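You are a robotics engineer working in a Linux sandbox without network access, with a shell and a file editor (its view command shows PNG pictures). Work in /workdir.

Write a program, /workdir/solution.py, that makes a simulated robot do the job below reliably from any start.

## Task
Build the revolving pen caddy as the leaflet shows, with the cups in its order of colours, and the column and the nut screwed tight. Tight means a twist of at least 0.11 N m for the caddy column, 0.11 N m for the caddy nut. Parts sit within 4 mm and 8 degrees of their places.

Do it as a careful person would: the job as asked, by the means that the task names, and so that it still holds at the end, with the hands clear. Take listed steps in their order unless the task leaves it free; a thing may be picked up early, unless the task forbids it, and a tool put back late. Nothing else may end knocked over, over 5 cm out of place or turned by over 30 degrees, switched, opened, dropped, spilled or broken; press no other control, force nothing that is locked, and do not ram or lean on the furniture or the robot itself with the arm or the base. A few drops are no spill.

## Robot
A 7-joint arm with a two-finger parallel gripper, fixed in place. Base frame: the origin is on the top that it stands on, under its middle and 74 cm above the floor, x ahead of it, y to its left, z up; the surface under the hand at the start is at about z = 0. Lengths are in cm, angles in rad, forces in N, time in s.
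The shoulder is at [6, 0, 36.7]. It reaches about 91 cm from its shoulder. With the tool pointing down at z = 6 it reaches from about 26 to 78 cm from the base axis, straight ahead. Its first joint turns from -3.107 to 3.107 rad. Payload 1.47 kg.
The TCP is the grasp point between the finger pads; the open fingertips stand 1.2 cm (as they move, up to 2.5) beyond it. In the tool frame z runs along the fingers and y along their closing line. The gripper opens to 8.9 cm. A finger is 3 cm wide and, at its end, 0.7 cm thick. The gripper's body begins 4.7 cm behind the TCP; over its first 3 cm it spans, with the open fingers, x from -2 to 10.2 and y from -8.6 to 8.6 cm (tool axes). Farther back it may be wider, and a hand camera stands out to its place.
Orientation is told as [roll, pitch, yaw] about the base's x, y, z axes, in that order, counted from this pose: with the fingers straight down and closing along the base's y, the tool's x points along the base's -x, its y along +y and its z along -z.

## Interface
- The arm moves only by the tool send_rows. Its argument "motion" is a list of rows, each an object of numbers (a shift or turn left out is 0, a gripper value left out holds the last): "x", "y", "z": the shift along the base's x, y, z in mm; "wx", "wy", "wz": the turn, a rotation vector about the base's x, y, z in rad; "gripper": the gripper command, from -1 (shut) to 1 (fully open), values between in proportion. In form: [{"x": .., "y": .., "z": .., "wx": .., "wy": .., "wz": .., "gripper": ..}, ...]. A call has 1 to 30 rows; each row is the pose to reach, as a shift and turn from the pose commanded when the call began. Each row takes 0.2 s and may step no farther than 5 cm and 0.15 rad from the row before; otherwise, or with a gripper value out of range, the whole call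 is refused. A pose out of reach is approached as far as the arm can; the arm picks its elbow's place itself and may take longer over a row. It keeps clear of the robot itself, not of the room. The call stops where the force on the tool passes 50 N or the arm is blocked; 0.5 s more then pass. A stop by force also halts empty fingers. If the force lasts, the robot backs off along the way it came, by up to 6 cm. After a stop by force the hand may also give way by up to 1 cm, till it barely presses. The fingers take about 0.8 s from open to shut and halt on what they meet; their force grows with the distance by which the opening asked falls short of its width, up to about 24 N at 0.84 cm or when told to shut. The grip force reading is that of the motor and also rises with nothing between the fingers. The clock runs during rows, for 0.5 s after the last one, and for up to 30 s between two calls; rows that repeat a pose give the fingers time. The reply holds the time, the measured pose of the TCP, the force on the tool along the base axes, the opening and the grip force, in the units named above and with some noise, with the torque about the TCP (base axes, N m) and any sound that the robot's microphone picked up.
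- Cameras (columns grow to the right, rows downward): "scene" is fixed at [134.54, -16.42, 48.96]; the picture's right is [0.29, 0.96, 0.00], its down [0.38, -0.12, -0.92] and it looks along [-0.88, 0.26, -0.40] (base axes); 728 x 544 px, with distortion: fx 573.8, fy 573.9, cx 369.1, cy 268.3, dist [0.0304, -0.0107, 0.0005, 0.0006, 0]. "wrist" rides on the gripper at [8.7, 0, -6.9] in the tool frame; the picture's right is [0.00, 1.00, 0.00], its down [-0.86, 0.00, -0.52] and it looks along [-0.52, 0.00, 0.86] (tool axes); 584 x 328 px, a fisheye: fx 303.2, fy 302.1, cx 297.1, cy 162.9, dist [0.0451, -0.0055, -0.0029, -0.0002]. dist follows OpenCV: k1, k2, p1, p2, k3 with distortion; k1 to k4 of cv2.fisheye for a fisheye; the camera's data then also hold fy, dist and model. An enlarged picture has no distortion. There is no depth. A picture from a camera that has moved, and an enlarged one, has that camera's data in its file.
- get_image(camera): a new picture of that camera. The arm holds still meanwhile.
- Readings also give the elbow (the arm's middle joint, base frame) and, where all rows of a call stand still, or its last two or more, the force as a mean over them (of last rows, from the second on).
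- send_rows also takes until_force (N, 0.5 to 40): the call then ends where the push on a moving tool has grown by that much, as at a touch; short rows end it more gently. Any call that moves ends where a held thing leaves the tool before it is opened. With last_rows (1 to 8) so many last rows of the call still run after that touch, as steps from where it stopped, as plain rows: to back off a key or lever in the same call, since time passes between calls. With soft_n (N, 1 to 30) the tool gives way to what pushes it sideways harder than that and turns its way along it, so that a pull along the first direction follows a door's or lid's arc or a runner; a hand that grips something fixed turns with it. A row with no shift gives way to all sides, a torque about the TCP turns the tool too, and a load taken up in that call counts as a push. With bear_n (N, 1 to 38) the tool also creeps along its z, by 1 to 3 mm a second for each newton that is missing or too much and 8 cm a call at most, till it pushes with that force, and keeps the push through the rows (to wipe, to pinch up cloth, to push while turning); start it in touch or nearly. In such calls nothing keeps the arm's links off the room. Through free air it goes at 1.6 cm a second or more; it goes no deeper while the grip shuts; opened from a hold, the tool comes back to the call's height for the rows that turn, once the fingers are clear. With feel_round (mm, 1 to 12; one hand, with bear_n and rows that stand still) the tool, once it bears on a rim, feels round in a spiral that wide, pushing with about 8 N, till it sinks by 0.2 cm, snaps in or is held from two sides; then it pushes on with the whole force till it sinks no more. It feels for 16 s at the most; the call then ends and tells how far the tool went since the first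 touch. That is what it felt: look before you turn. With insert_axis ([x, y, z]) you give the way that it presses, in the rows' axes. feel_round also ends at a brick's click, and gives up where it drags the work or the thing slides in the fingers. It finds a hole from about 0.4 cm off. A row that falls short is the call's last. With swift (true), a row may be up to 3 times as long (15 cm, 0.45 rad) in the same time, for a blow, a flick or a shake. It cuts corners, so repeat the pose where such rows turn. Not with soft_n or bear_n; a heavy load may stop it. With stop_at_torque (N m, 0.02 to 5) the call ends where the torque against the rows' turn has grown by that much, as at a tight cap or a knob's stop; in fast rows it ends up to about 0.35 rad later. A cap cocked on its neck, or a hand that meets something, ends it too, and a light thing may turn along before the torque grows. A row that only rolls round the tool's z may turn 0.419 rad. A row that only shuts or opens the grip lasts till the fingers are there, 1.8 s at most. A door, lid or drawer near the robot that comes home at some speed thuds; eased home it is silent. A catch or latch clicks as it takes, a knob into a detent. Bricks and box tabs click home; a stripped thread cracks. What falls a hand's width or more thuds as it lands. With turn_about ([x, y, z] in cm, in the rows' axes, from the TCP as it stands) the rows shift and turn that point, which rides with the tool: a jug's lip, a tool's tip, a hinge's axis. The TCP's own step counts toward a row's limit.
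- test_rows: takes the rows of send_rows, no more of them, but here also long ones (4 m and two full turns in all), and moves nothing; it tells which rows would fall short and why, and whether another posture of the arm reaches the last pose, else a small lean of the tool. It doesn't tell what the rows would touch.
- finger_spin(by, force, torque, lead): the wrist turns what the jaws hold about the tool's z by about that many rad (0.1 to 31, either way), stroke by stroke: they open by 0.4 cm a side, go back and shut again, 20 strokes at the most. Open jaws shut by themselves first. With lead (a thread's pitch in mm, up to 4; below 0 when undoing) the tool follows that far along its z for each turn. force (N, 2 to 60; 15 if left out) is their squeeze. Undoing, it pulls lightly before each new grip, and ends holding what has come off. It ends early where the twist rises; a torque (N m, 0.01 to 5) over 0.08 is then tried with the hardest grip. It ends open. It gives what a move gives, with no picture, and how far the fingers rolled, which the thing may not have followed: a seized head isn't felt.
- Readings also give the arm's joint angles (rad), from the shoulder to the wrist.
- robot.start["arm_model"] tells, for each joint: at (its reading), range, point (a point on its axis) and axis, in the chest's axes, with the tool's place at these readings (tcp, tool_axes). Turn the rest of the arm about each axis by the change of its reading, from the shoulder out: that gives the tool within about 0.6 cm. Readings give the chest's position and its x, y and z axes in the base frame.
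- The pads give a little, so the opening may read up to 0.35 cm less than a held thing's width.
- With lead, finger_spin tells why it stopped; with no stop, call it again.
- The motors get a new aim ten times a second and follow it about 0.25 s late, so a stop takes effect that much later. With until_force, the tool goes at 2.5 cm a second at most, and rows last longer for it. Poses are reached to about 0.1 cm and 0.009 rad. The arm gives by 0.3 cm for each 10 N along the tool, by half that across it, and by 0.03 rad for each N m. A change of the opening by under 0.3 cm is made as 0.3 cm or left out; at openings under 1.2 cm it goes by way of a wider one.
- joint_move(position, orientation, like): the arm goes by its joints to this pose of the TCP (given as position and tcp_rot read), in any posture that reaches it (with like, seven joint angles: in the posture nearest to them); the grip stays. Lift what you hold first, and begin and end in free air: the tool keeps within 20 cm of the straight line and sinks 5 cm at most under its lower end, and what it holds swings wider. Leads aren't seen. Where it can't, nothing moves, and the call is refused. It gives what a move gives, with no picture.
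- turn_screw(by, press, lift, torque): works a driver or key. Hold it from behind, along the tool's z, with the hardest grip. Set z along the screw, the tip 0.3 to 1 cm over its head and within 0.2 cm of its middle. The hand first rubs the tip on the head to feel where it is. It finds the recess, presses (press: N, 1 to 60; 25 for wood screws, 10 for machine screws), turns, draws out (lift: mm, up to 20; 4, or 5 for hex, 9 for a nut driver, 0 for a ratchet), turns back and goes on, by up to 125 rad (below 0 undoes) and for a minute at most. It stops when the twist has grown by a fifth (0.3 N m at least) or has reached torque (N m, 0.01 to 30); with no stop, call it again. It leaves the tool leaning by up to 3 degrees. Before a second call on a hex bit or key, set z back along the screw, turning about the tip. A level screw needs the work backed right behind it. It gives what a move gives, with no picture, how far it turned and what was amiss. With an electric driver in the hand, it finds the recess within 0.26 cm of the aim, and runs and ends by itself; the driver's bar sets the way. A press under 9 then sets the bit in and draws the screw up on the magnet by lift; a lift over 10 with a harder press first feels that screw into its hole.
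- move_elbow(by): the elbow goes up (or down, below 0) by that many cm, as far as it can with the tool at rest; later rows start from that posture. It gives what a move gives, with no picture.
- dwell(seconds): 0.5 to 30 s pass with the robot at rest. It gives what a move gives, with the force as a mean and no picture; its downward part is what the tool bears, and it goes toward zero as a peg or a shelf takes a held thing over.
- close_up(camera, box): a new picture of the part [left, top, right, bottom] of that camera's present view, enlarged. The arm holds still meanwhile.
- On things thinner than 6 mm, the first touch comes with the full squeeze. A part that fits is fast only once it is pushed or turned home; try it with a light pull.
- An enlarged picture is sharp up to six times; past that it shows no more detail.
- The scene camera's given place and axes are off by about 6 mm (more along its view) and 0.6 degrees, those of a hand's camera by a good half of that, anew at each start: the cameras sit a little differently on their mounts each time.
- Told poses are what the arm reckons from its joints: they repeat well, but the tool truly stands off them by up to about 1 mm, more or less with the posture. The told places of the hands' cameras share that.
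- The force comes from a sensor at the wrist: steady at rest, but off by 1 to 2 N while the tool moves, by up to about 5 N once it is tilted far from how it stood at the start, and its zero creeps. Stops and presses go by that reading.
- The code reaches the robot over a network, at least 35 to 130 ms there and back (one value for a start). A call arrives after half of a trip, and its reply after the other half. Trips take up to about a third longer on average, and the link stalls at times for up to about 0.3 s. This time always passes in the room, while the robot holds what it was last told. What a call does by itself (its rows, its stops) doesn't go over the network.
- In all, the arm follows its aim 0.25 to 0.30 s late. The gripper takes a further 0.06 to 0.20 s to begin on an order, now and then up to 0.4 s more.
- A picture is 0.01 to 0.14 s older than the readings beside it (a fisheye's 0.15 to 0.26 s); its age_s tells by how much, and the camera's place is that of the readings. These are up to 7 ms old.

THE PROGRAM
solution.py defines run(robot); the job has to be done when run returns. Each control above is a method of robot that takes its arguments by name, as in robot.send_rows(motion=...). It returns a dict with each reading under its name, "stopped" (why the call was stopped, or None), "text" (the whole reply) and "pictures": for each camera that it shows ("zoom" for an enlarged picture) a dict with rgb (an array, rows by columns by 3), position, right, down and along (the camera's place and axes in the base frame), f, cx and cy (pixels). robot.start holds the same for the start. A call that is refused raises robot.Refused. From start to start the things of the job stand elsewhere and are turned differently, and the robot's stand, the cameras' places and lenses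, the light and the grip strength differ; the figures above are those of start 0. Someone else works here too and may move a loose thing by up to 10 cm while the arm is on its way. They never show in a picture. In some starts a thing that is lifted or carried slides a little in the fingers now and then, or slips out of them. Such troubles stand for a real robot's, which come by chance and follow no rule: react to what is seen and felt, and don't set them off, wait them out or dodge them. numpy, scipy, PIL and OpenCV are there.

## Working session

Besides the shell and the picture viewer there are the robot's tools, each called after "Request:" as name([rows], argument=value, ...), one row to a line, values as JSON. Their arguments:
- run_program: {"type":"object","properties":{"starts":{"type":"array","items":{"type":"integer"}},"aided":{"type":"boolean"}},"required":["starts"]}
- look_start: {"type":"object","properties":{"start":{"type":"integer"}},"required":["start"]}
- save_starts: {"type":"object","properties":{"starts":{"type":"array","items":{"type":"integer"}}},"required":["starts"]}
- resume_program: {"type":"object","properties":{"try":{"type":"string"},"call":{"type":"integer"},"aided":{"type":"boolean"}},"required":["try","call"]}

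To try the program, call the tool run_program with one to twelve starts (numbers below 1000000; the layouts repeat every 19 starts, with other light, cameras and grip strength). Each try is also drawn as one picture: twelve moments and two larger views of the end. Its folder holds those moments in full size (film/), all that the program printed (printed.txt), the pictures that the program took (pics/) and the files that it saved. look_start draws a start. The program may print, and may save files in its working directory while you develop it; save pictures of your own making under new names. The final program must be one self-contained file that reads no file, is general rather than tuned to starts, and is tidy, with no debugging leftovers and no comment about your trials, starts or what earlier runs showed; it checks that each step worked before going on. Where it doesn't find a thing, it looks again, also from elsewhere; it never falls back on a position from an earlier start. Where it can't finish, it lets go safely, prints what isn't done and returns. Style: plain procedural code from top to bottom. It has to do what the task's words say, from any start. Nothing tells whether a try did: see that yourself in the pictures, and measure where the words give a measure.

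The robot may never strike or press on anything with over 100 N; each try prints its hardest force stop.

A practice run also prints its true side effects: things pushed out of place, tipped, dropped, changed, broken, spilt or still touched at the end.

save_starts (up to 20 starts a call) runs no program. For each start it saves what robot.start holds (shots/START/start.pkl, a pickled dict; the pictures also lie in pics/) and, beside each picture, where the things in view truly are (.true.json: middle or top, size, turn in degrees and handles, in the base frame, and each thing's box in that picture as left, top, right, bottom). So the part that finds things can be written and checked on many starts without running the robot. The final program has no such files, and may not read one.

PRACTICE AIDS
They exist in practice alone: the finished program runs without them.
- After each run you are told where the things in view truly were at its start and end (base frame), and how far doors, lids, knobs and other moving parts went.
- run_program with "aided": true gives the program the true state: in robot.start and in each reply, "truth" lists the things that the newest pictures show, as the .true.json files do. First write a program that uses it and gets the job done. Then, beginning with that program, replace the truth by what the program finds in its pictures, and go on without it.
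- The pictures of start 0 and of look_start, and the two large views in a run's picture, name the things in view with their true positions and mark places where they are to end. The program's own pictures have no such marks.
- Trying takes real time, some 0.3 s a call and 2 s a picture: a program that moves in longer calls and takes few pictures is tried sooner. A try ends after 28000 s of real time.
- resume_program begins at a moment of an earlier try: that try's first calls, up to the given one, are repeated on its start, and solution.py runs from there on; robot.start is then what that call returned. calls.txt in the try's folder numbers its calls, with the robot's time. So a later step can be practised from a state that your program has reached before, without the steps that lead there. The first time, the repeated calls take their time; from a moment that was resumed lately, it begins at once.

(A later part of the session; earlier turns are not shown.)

View /workdir/dev/m0.png

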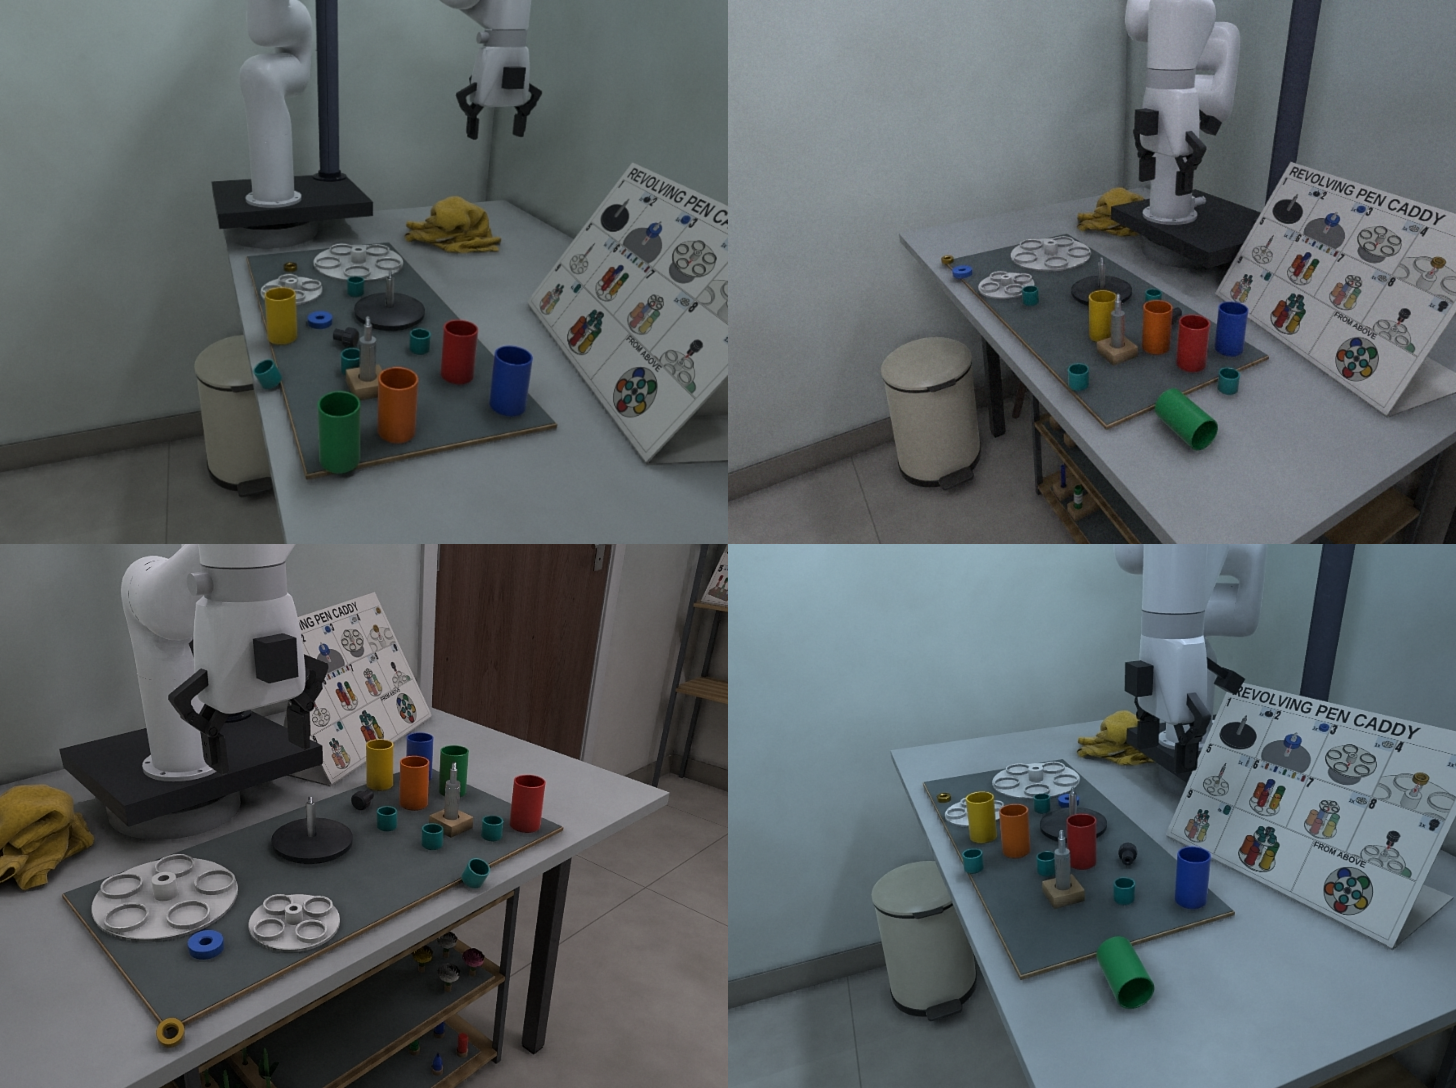

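View /workdir/dev/m1.png

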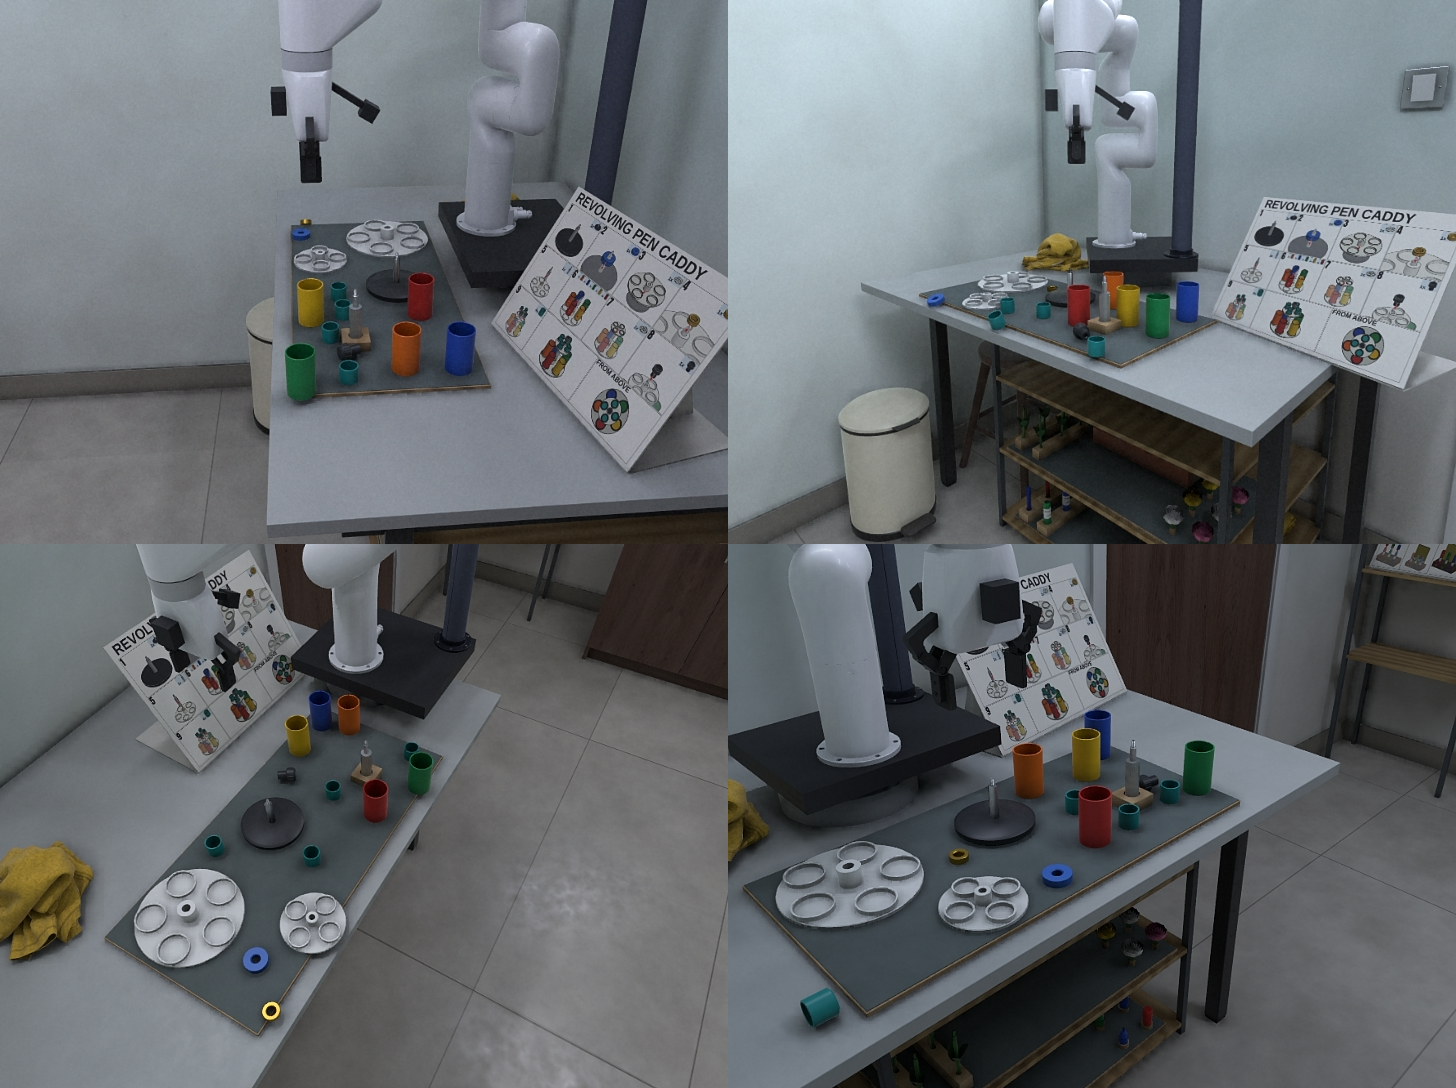

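View /workdir/dev/m2.png

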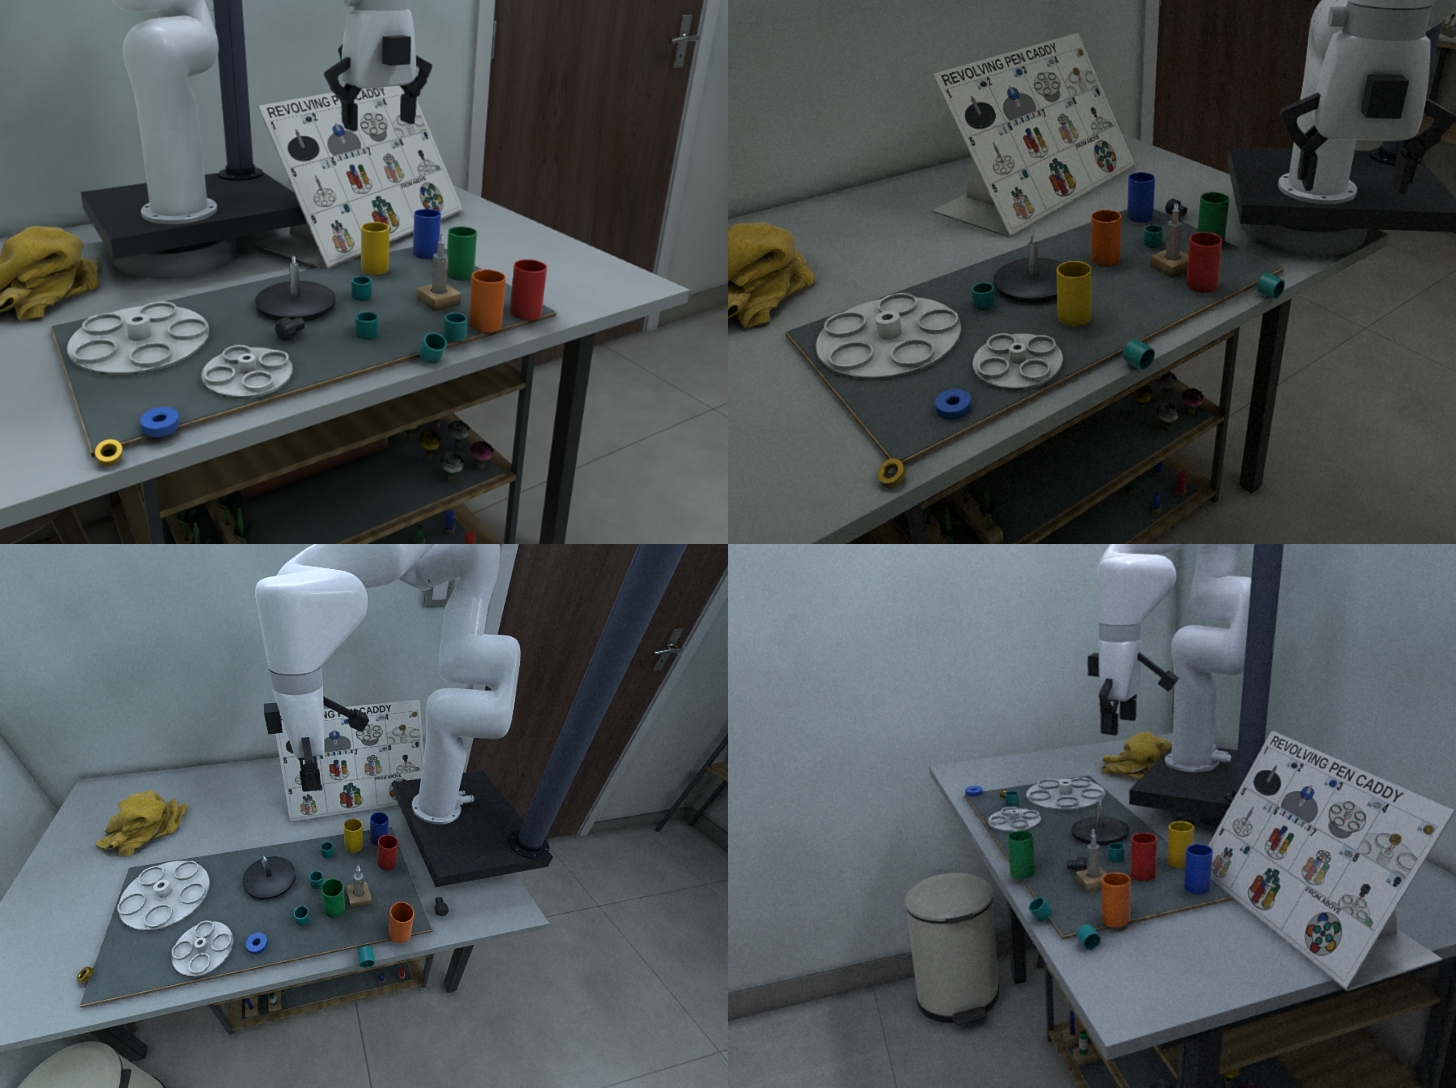

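View /workdir/dev/m3.png

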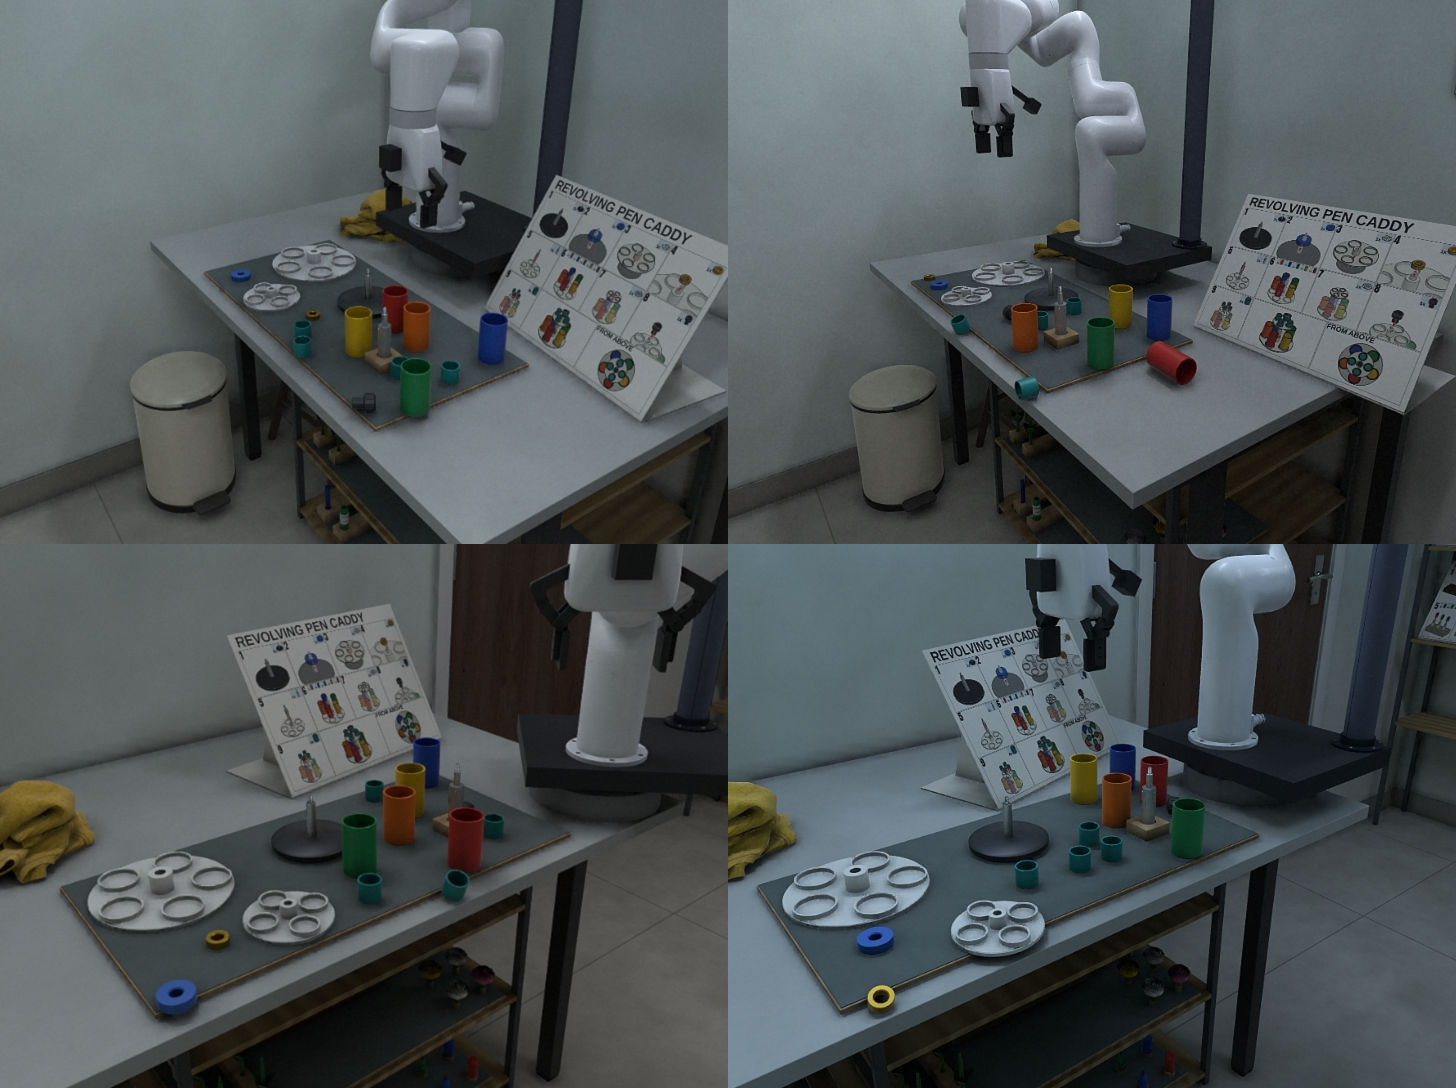

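View /workdir/dev/m4.png

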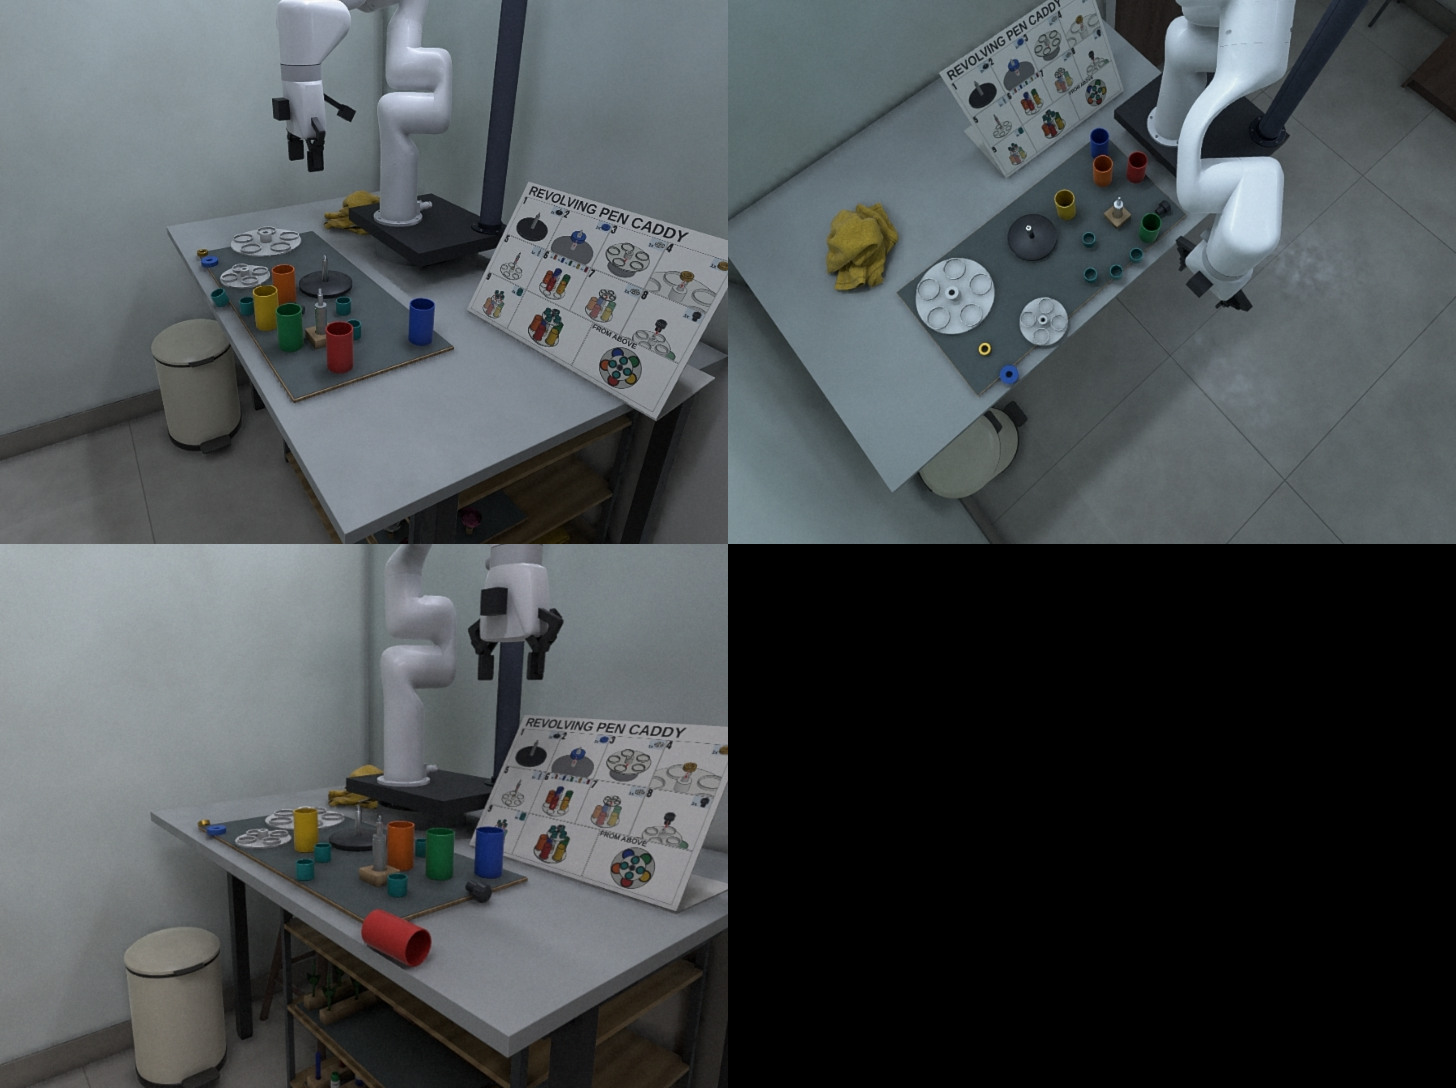

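```bash
cd /workdir; cat > solution.py <<'EOF'
import numpy as np, cv2
def run(robot):
    def save(n, r):
        p = r['pictures']
        print(n, list(p.keys()), {k: v for k, v in p['zoom'].items() if k != 'rgb'}, p['zoom']['rgb'].shape)
        print(r['text'])
    boxes = [[450,160,728,430],[490,185,610,275],[600,195,728,290],[470,240,600,330],[590,255,728,345],[460,300,600,380],[570,320,700,420]]
    for i,b in enumerate(boxes):
        save(i, robot.close_up(camera='scene', box=b))
    for i,b in enumerate([[280,280,400,370],[170,250,330,370],[300,300,420,390]]):
        save(i, robot.close_up(camera='scene', box=b))
    print(robot.start['truth'])
EOF
```

```text
(no output)
```

Request:
run_program(starts=[13], aided=true)

```text
start 13: the program ran to its end; ended at 1 s after 10 calls; force stops 0; side effects: none; picture: runs/003_start13/film.png
truly, at the start (base frame, cm): bearing ring middle [44.0, -14.5, 1.5], turned 90.0 degrees; large deck middle [25.5, -13.5, 2.5], turned 90.0 degrees; brass collar middle [43.7, -22.1, 1.4], turned 130.0 degrees; small deck middle [41.5, -3.5, 2.1], turned 90.0 degrees; red pen cup middle [27.3, 50.6, 2.4], turned 177.0 degrees; yellow pen cup middle [22.1, 30.1, 4.9], turned 111.0 degrees; green pen cup middle [35.8, 41.9, 4.9], turned -177.0 degrees; blue pen cup middle [19.5, 39.0, 4.9], turned 90.0 degrees; orange pen cup middle [43.2, 28.1, 4.9], turned 48.0 degrees; clip pot middle [26.2, 19.0, 2.4], turned 91.0 degrees; clip pot middle [49.8, 12.9, 1.9], turned 107.0 degrees; clip pot middle [36.2, 21.6, 2.4], turned -24.0 degrees; clip pot middle [51.0, 42.7, 1.6], turned -95.0 degrees; caddy column middle [36.5, 30.0, 6.8], turned 90.0 degrees; caddy nut middle [39.1, 14.9, 2.4], turned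 96.0 degrees; caddy foot middle [26.5, 10.0, 5.0], turned 90.0 degrees
truly, at the end (base frame, cm): bearing ring middle [44.0, -14.5, 1.5], turned 90.0 degrees; large deck middle [25.5, -13.5, 2.5], turned 90.0 degrees; brass collar middle [43.7, -22.1, 1.4], turned 130.0 degrees; small deck middle [41.5, -3.5, 2.1], turned 90.0 degrees; red pen cup middle [27.3, 50.6, 2.4], turned 177.0 degrees; yellow pen cup middle [22.1, 30.1, 4.9], turned 111.0 degrees; green pen cup middle [35.8, 41.9, 4.9], turned -177.0 degrees; blue pen cup middle [19.5, 39.0, 4.9], turned 90.0 degrees; orange pen cup middle [43.2, 28.1, 4.9], turned 48.0 degrees; clip pot middle [26.2, 19.0, 2.4], turned 91.0 degrees; clip pot middle [49.8, 12.9, 1.9], turned 107.0 degrees; clip pot middle [36.2, 21.6, 2.4], turned -24.0 degrees; clip pot middle [51.0, 42.7, 1.6], turned -95.0 degrees; caddy column middle [36.5, 30.0, 6.8], turned 90.0 degrees; caddy nut middle [39.1, 14.9, 2.4], turned 96.0 degrees; caddy foot middle [26.5, 10.0, 5.0], turned 90.0 degrees
98.6, 'cx': 901.6, 'cy': 82.8, 'age_s': 0.031} (543, 728, 3)
4.53 times; it has an f, cx and cy of its own
2 ['zoom'] {'position': array([ 87.73, 112.92,  45.61]), 'right': array([-0.8095,  0.5872,  0.    ]), 'down': array([ 0.1709,  0.2356, -0.9567]), 'along': array([-0.5618, -0.7744, -0.291 ]), 'f': 3336.7, 'cx': 418.8, 'cy': -191.4, 'age_s': 0.044} (543, 728, 3)
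6.04 times; it has an f, cx and cy of its own
[{'name': 'bearing ring', 'centre': [44.0, -14.5, 1.5], 'size': [4.2, 4.2, 1.2], 'yaw': 90.0, 'tilt': 0, 'foot_top_z': [0.9, 2.1]}, {'name': 'large deck', 'centre': [25.5, -13.5, 2.5], 'size': [19.0, 19.0, 3.2], 'yaw': 90.0, 'tilt': 0, 'foot_top_z': [0.9, 4.1]}, {'name': 'brass collar', 'centre': [43.7, -22.1, 1.4], 'size': [2.8, 2.8, 1.0], 'yaw': 130.0, 'tilt': 0, 'foot_top_z': [0.9, 1.9]}, {'name': 'small deck', 'centre': [41.5, -3.5, 2.1], 'size': [11.6, 11.6, 2.4], 'yaw': 90.0, 'tilt': 0, 'foot_top_z': [0.9, 3.3]}, {'name': 'red pen cup', 'centre': [27.3, 50.6, 2.4], 'size': [4.8, 4.8, 8.0], 'yaw': 177.0, 'tilt': 90, 'foot_top_z': [-1.0, 5.7]}, {'name': 'yellow pen cup', 'centre': [22.1, 30.1, 4.9], 'size': [4.8, 4.8, 8.0], 'yaw': 111.0, 'tilt': 0, 'foot_top_z': [0.9, 8.9]}, {'name': 'green pen cup', 'centre': [35.8, 41.9, 4.9], 'size': [4.8, 4.8, 8.0], 'yaw': -177.0, 'tilt': 0, 'foot_top_z': [0.9, 8.9]}, {'name': 'blue pen cup', 'centre': [19.5, 39.0, 4.9], 'size': [4.8, 4.8, 8.0], 'yaw': 90.0, 'tilt': 0, 'foot_top_z': [0.9, 8.9]}, {'name': 'orange pen cup', 'centre': [43.2, 28.1, 4.9], 'size': [4.8, 4.8, 8.0], 'yaw': 48.0, 'tilt': 0, 'foot_top_z': [0.9, 8.9]}, {'name': 'clip pot', 'centre': [26.2, 19.0, 2.4], 'size': [3.2, 3.2, 3.0], 'yaw': 91.0, 'tilt': 0, 'foot_top_z': [0.9, 3.9]}, {'name': 'clip pot', 'centre': [49.8, 12.9, 1.9], 'size': [3.2, 3.2, 3.0], 'yaw': 107.0, 'tilt': 19, 'foot_top_z': [-0.2, 3.9]}, {'name': 'clip pot', 'centre': [36.2, 21.6, 2.4], 'size': [3.2, 3.2, 3.0], 'yaw': -24.0, 'tilt': 0, 'foot_top_z': [0.9, 3.9]}, {'name': 'clip pot', 'centre': [51.0, 42.7, 1.6], 'size': [3.2, 3.2, 3.0], 'yaw': -95.0, 'tilt': 90, 'foot_top_z': [-0.6, 3.8]}, {'name': 'caddy column', 'centre': [36.5, 30.0, 6.8], 'size':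 [2.2, 2.2, 10.9], 'yaw': 90.0, 'tilt': 0, 'foot_top_z': [1.3, 12.2]}, {'name': 'caddy nut', 'centre': [39.1, 14.9, 2.4], 'size': [3.0, 3.0, 3.7], 'yaw': 96.0, 'tilt': 90, 'foot_top_z': [0.9, 3.9]}, {'name': 'caddy foot', 'centre': [26.5, 10.0, 5.0], 'size': [12.4, 12.4, 8.2], 'yaw': 90.0, 'tilt': 0, 'foot_top_z': [0.9, 9.1]}]
```

```bash
cd /workdir; ls runs/003_start13 runs/003_start13/pics; cat runs/003_start13/calls.txt; cd runs/003_start13/pics; python3 -c "
import cv2,glob,numpy as np
f=sorted(glob.glob('*zoom*.png'));print(f)
ims=[cv2.resize(cv2.imread(x),(728,544)) for x in f]
cv2.imwrite('/workdir/dev/a.png',np.vstack([np.hstack(ims[1:3]),np.hstack(ims[3:5])]))
cv2.imwrite('/workdir/dev/b.png',np.vstack([np.hstack(ims[5:7]),np.hstack([ims[7],ims[9]])]))
"
```

```text
runs/003_start13:
calls.txt
film
film.png
pics
printed.txt
solution.py

runs/003_start13/pics:
000_scene.json
000_scene.png
000_wrist.json
000_wrist.png
001_zoom.json
001_zoom.png
002_zoom.json
002_zoom.png
003_zoom.json
003_zoom.png
004_zoom.json
004_zoom.png
005_zoom.json
005_zoom.png
006_zoom.json
006_zoom.png
007_zoom.json
007_zoom.png
008_zoom.json
008_zoom.png
009_zoom.json
009_zoom.png
010_zoom.json
010_zoom.png
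1 0.1 s close_up
2 0.2 s close_up
3 0.2 s close_up
4 0.3 s close_up
5 0.4 s close_up
6 0.5 s close_up
7 0.6 s close_up
8 0.7 s close_up
9 0.8 s close_up
10 0.8 s close_up
['001_zoom.png', '002_zoom.png', '003_zoom.png', '004_zoom.png', '005_zoom.png', '006_zoom.png', '007_zoom.png', '008_zoom.png', '009_zoom.png', '010_zoom.png']
```

View /workdir/dev/a.png

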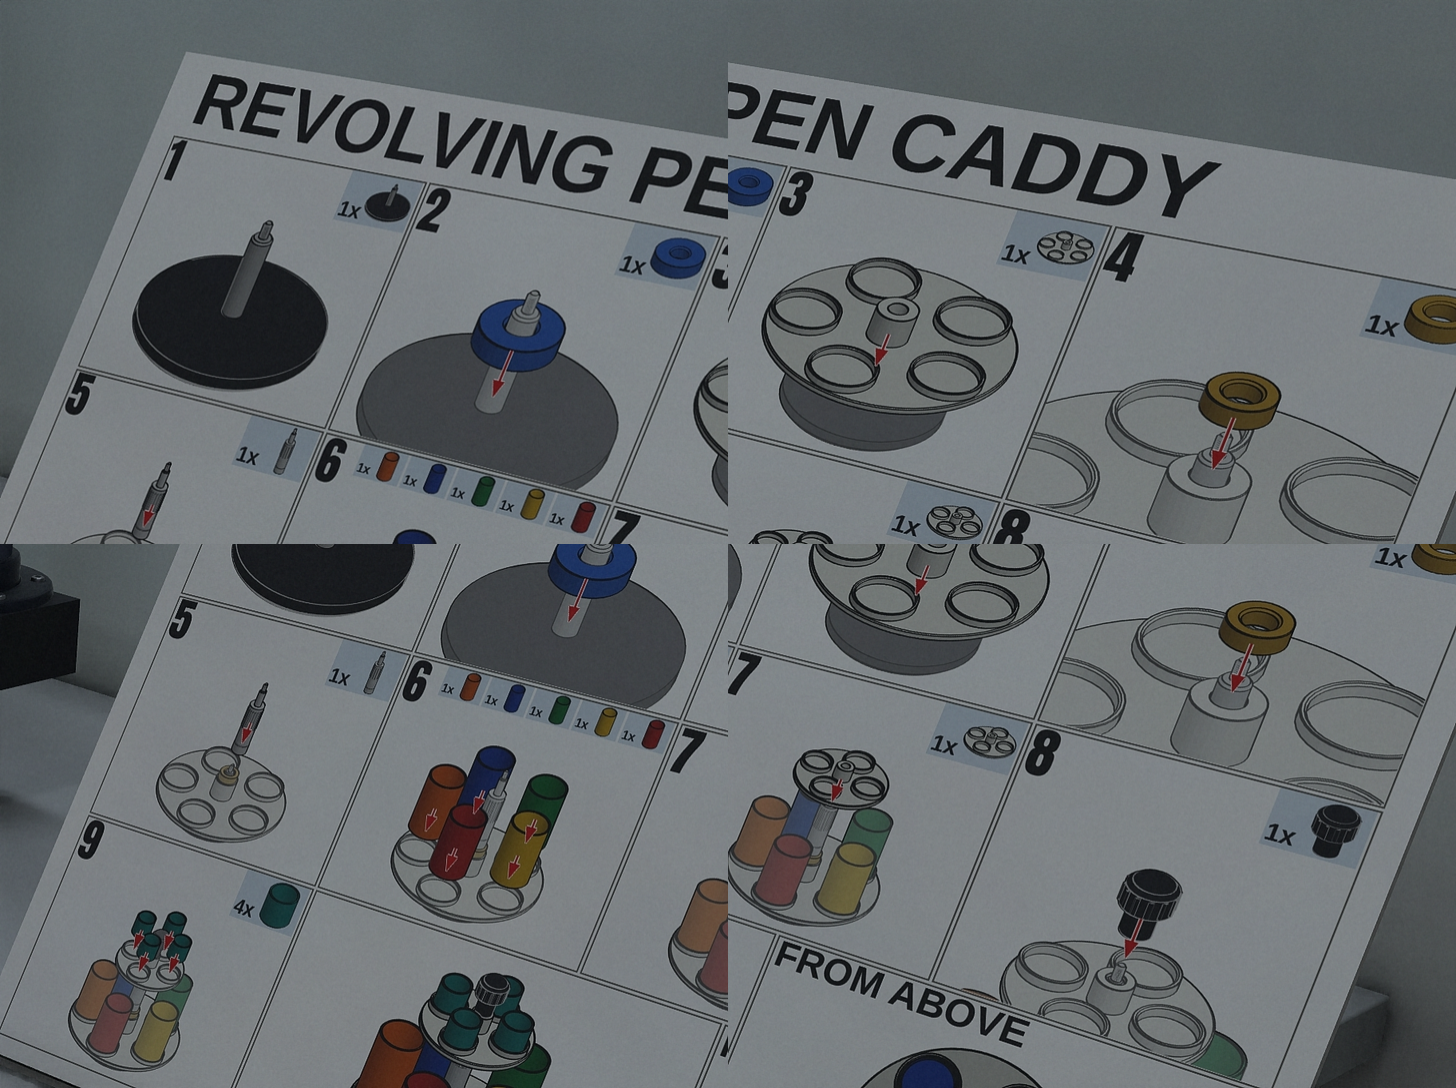

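View /workdir/dev/b.png

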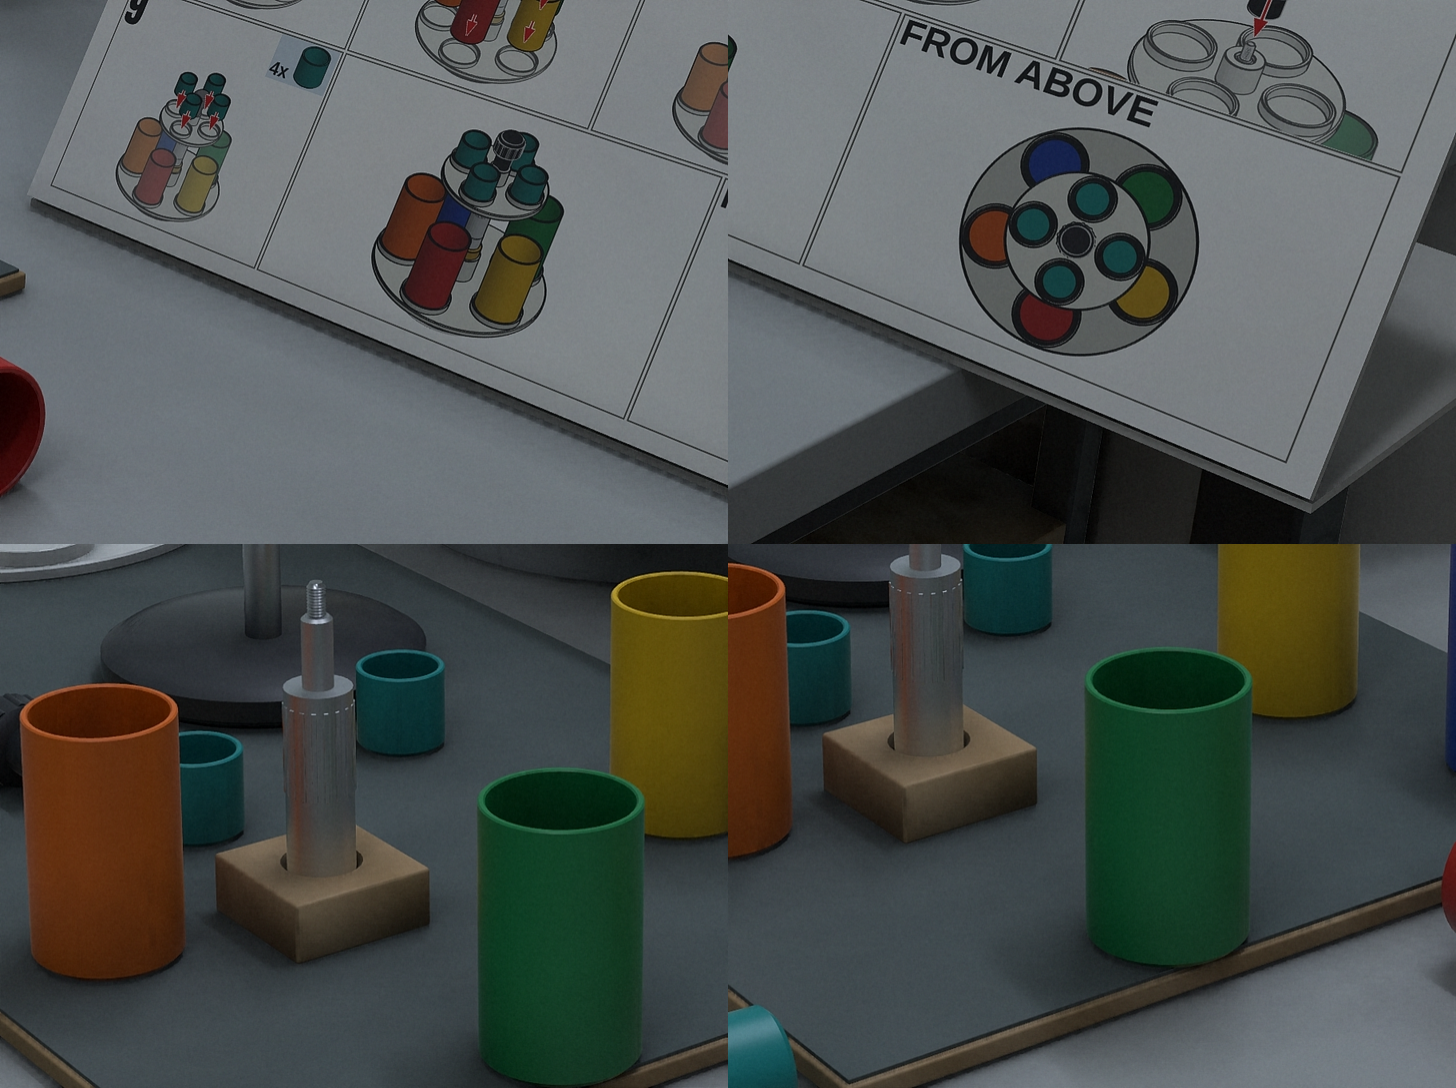

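```bash
cd /workdir
cat > dev/lib0.py <<'EOF'
import numpy as np, cv2, pickle
from scipy.spatial.transform import Rotation as Rot
R0 = np.diag([-1., 1., -1.])
S = {}
def rot_of(rpy): return Rot.from_euler('xyz', rpy).as_matrix() @ R0
def rpy_of(R): return Rot.from_matrix(R @ R0).as_euler('xyz')
def note(r):
    S['r'] = r; S['p'] = np.array(r['position'], float); S['R'] = rot_of(r['tcp_rot'])
    return r
def down(yaw, tilt=0.):
    return Rot.from_euler('z', yaw).as_matrix() @ Rot.from_euler('y', -tilt).as_matrix() @ R0
def move(p=None, R=None, grip=None, step=4., hold=1, **kw):
    robot = S['robot']
    p = S['p'] if p is None else np.array(p, float); R = S['R'] if R is None else R
    while True:
        d = p - S['p']; w = Rot.from_matrix(R @ S['R'].T).as_rotvec()
        n = int(max(1, np.ceil(np.linalg.norm(d) / step), np.ceil(np.linalg.norm(w) / .14)))
        m = min(n, 30 - hold)
        rows = [dict(zip(('x','y','z','wx','wy','wz'), map(float, np.r_[d * 10, w] * min(i, m) / n))) for i in range(1, m + 1 + hold)]
        if grip is not None:
            for r in rows: r['gripper'] = float(np.clip(grip / 4.45 - 1, -1, 1))
        r = note(robot.send_rows(motion=rows, **kw))
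        if m == n or r['stopped']: return r
def keep(name, r):
    S.setdefault('log', {})[name] = {k: v for k, v in r.items()}
def dump(): pickle.dump(S['log'], open('log.pkl', 'wb'))
def truth(name): return [t for t in S['robot'].start['truth'] if t['name'] == name]
def zoom_at(P, half=50):
    c = S['p'] + S['R'] @ np.array([8.7, 0, -6.9])
    A = S['R'] @ np.array([[0, 1, 0], [-.8556, 0, -.5176], [-.5176, 0, .8556]]).T
    v = (np.array(P) - c) @ A
    r = np.hypot(v[0], v[1]); th = np.arctan2(r, v[2]); th *= 1 + .0451 * th * th
    u = np.array([297.1, 162.9]) + 303 * th * v[:2] / r
    b = [int(max(0, u[0] - half * 1.78)), int(max(0, u[1] - half)), int(min(584, u[0] + half * 1.78)), int(min(328, u[1] + half))]
    return S['robot'].close_up(camera='wrist', box=b)
EOF
cat > dev/e1.py <<'EOF'
def run(robot):
    S['robot'] = robot; note(robot.start)
    import time; t0 = time.time()
    r = move([38, 15, 38], down(0)); print(r['text'], list(r['pictures']), time.time() - t0)
    keep('hi', robot.get_image(camera='wrist')); print(time.time() - t0)
    for nm, h, half in [('caddy foot', 20, 70), ('large deck', 18, 130), ('small deck', 14, 110), ('bearing ring', 10, 50), ('brass collar', 10, 40), ('caddy nut', 18, 35), ('caddy column', 22, 70)]:
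        c = np.array(truth(nm)[0]['centre'])
        move([c[0], c[1], max(S['p'][2], h)]); move([c[0] - 1, c[1], h])
        r = zoom_at(c, half); keep(nm, r); print(nm, r['text'], {k: v for k, v in r['pictures']['zoom'].items() if k != 'rgb'})
        move(S['p'] * [1, 1, 0] + [0, 0, 24])
    print(time.time() - t0)
    move([42, 0, 24], down(0))
    for g in [8.9, 6, 4, 2, 0]:
        r = move(grip=g, hold=5); print(g, r['grip_width'], r['finger_force'])
        keep('w%g' % g, robot.get_image(camera='wrist'))
        keep('s%g' % g, robot.get_image(camera='scene'))
    dump()
EOF
cat dev/lib0.py dev/e1.py > solution.py
```

```text
(no output)
```

Request:
run_program(starts=[8], aided=true)

```text
start 8: the program ran to its end; ended at 51 s after 46 calls; force stops 0; side effects: none; picture: runs/004_start8/film.png
truly, at the start (base frame, cm): bearing ring middle [52.1, -16.2, 1.5], turned -80.0 degrees; large deck middle [30.5, -13.5, 2.5], turned 90.0 degrees; brass collar middle [54.2, -22.3, 1.0], turned 110.0 degrees; small deck middle [46.5, -3.5, 2.1], turned 90.0 degrees; red pen cup middle [51.2, 39.3, 4.9], turned -144.0 degrees; yellow pen cup middle [26.0, 27.4, 4.9], turned -1.0 degrees; green pen cup middle [34.9, 39.0, 4.9], turned -163.0 degrees; blue pen cup middle [24.5, 39.0, 4.9], turned 90.0 degrees; orange pen cup middle [51.2, 31.6, 4.9], turned 95.0 degrees; clip pot middle [51.7, 25.8, 2.4], turned -83.0 degrees; clip pot middle [45.2, 15.0, 2.4], turned -34.0 degrees; clip pot middle [54.4, 20.1, 1.9], turned -154.0 degrees; clip pot middle [34.1, 20.3, 2.4], turned -120.0 degrees; caddy column middle [41.5, 30.0, 6.8], turned 90.0 degrees; caddy nut middle [40.3, 5.3, 2.4], turned -168.0 degrees; caddy foot middle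 [31.5, 10.0, 5.0], turned 90.0 degrees
truly, at the end (base frame, cm): bearing ring middle [52.1, -16.2, 1.5], turned -80.0 degrees; large deck middle [30.5, -13.5, 2.5], turned 90.0 degrees; brass collar middle [54.2, -22.3, 1.0], turned 110.0 degrees; small deck middle [46.5, -3.5, 2.1], turned 90.0 degrees; red pen cup middle [51.2, 39.3, 4.9], turned -144.0 degrees; yellow pen cup middle [26.0, 27.4, 4.9], turned -1.0 degrees; green pen cup middle [34.9, 39.0, 4.9], turned -163.0 degrees; blue pen cup middle [24.5, 39.0, 4.9], turned 90.0 degrees; orange pen cup middle [51.2, 31.6, 4.9], turned 95.0 degrees; clip pot middle [51.7, 25.8, 2.4], turned -83.0 degrees; clip pot middle [45.2, 15.0, 2.4], turned -34.0 degrees; clip pot middle [54.4, 20.1, 1.9], turned -154.0 degrees; clip pot middle [34.1, 20.3, 2.4], turned -120.0 degrees; caddy column middle [41.5, 30.0, 6.8], turned 90.0 degrees; caddy nut middle [40.3, 5.3, 2.4], turned -168.0 degrees; caddy kit board middle [36.5, 10.0, 1.5], turned 90.0 degrees

wrist_torque: [-0.02, 0.0, -0.01]
grip_width: 8.88
finger_force: 0.0
joint angles: [0.637, -0.433, -0.169, 2.3, -0.073, 1.269, -2.634]
elbow: [0.4, -5.2, 65.5]
joints allow a turn about the tool's z of: [5.76, -0.524]
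chest position: [0.0, 0.01, 36.71]
chest axes: [[1.0, 0.0, 0.0], [0.0, 1.0, 0.0], [0.0, 0.0, 1.0]] [] 2.9228758811950684
5.559554815292358
caddy foot 2.14 times; it has an f, cx and cy of its own {'position': array([21.78,  9.96, 27.01]), 'right': array([ 1.4e-03,  1.0e+00, -1.0e-04]), 'down': array([ 0.8557, -0.0011,  0.5173]), 'along': array([ 0.5173, -0.0009, -0.8558]), 'f': 648.4, 'cx': 293.3, 'cy': 387.3, 'age_s': 0.178}
large deck 0.92 times; it has an f, cx and cy of its own {'position': array([ 20.74, -13.48,  24.91]), 'right': array([ 1.2e-03,  1.0e+00, -3.0e-04]), 'down': array([ 0.8558, -0.001 ,  0.5173]), 'along': array([ 5.173e-01, -8.000e-04, -8.558e-01]), 'f': 280.2, 'cx': 293.0, 'cy': 343.3, 'age_s': 0.196}
small deck 1.22 times; it has an f, cx and cy of its own {'position': array([36.76, -3.52, 20.91]), 'right': array([0.0013, 1.    , 0.    ]), 'down': array([ 0.8558, -0.0011,  0.5174]), 'along': array([ 5.174e-01, -6.000e-04, -8.558e-01]), 'f': 369.7, 'cx': 292.0, 'cy': 325.5, 'age_s': 0.188}
bearing ring 3.17 times; it has an f, cx and cy of its own {'position': array([ 42.41, -16.2 ,  16.93]), 'right': array([ 1.4e-03,  1.0e+00, -3.0e-04]), 'down': array([ 0.8557, -0.0011,  0.5175]), 'along': array([ 0.5175, -0.001 , -0.8557]), 'f': 961.2, 'cx': 295.7, 'cy': 278.1, 'age_s': 0.181}
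brass collar 4.03 times; it has an f, cx and cy of its own {'position': array([ 44.45, -22.28,  16.98]), 'right': array([ 1.7e-03,  1.0e+00, -3.0e-04]), 'down': array([ 0.8556, -0.0013,  0.5176]), 'along': array([ 0.5176, -0.0011, -0.8556]), 'f': 1220.5, 'cx': 296.4, 'cy': 291.3, 'age_s': 0.194}
caddy nut 4.53 times; it has an f, cx and cy of its own {'position': array([30.54,  5.27, 24.97]), 'right': array([ 1.5e-03,  1.0e+00, -6.0e-04]), 'down': array([ 0.8556, -0.001 ,  0.5177]), 'along': array([ 0.5177, -0.0012, -0.8556]), 'f': 1373.1, 'cx': 294.8, 'cy': 487.8, 'age_s': 0.198}
caddy column 2.14 times; it has an f, cx and cy of its own {'position': array([31.73, 29.93, 28.95]), 'right': array([1.4e-03, 1.0e+00, 1.0e-04]), 'down': array([ 0.8555, -0.0012,  0.5178]), 'along': array([ 5.178e-01, -7.000e-04, -8.555e-01]), 'f': 648.4, 'cx': 293.3, 'cy': 387.3, 'age_s': 0.207}
71.565669298172
8.9 8.88 0.1
6 5.99 0.1
4 4.0 0.1
2 2.0 0.0
0 0.0 22.8
```

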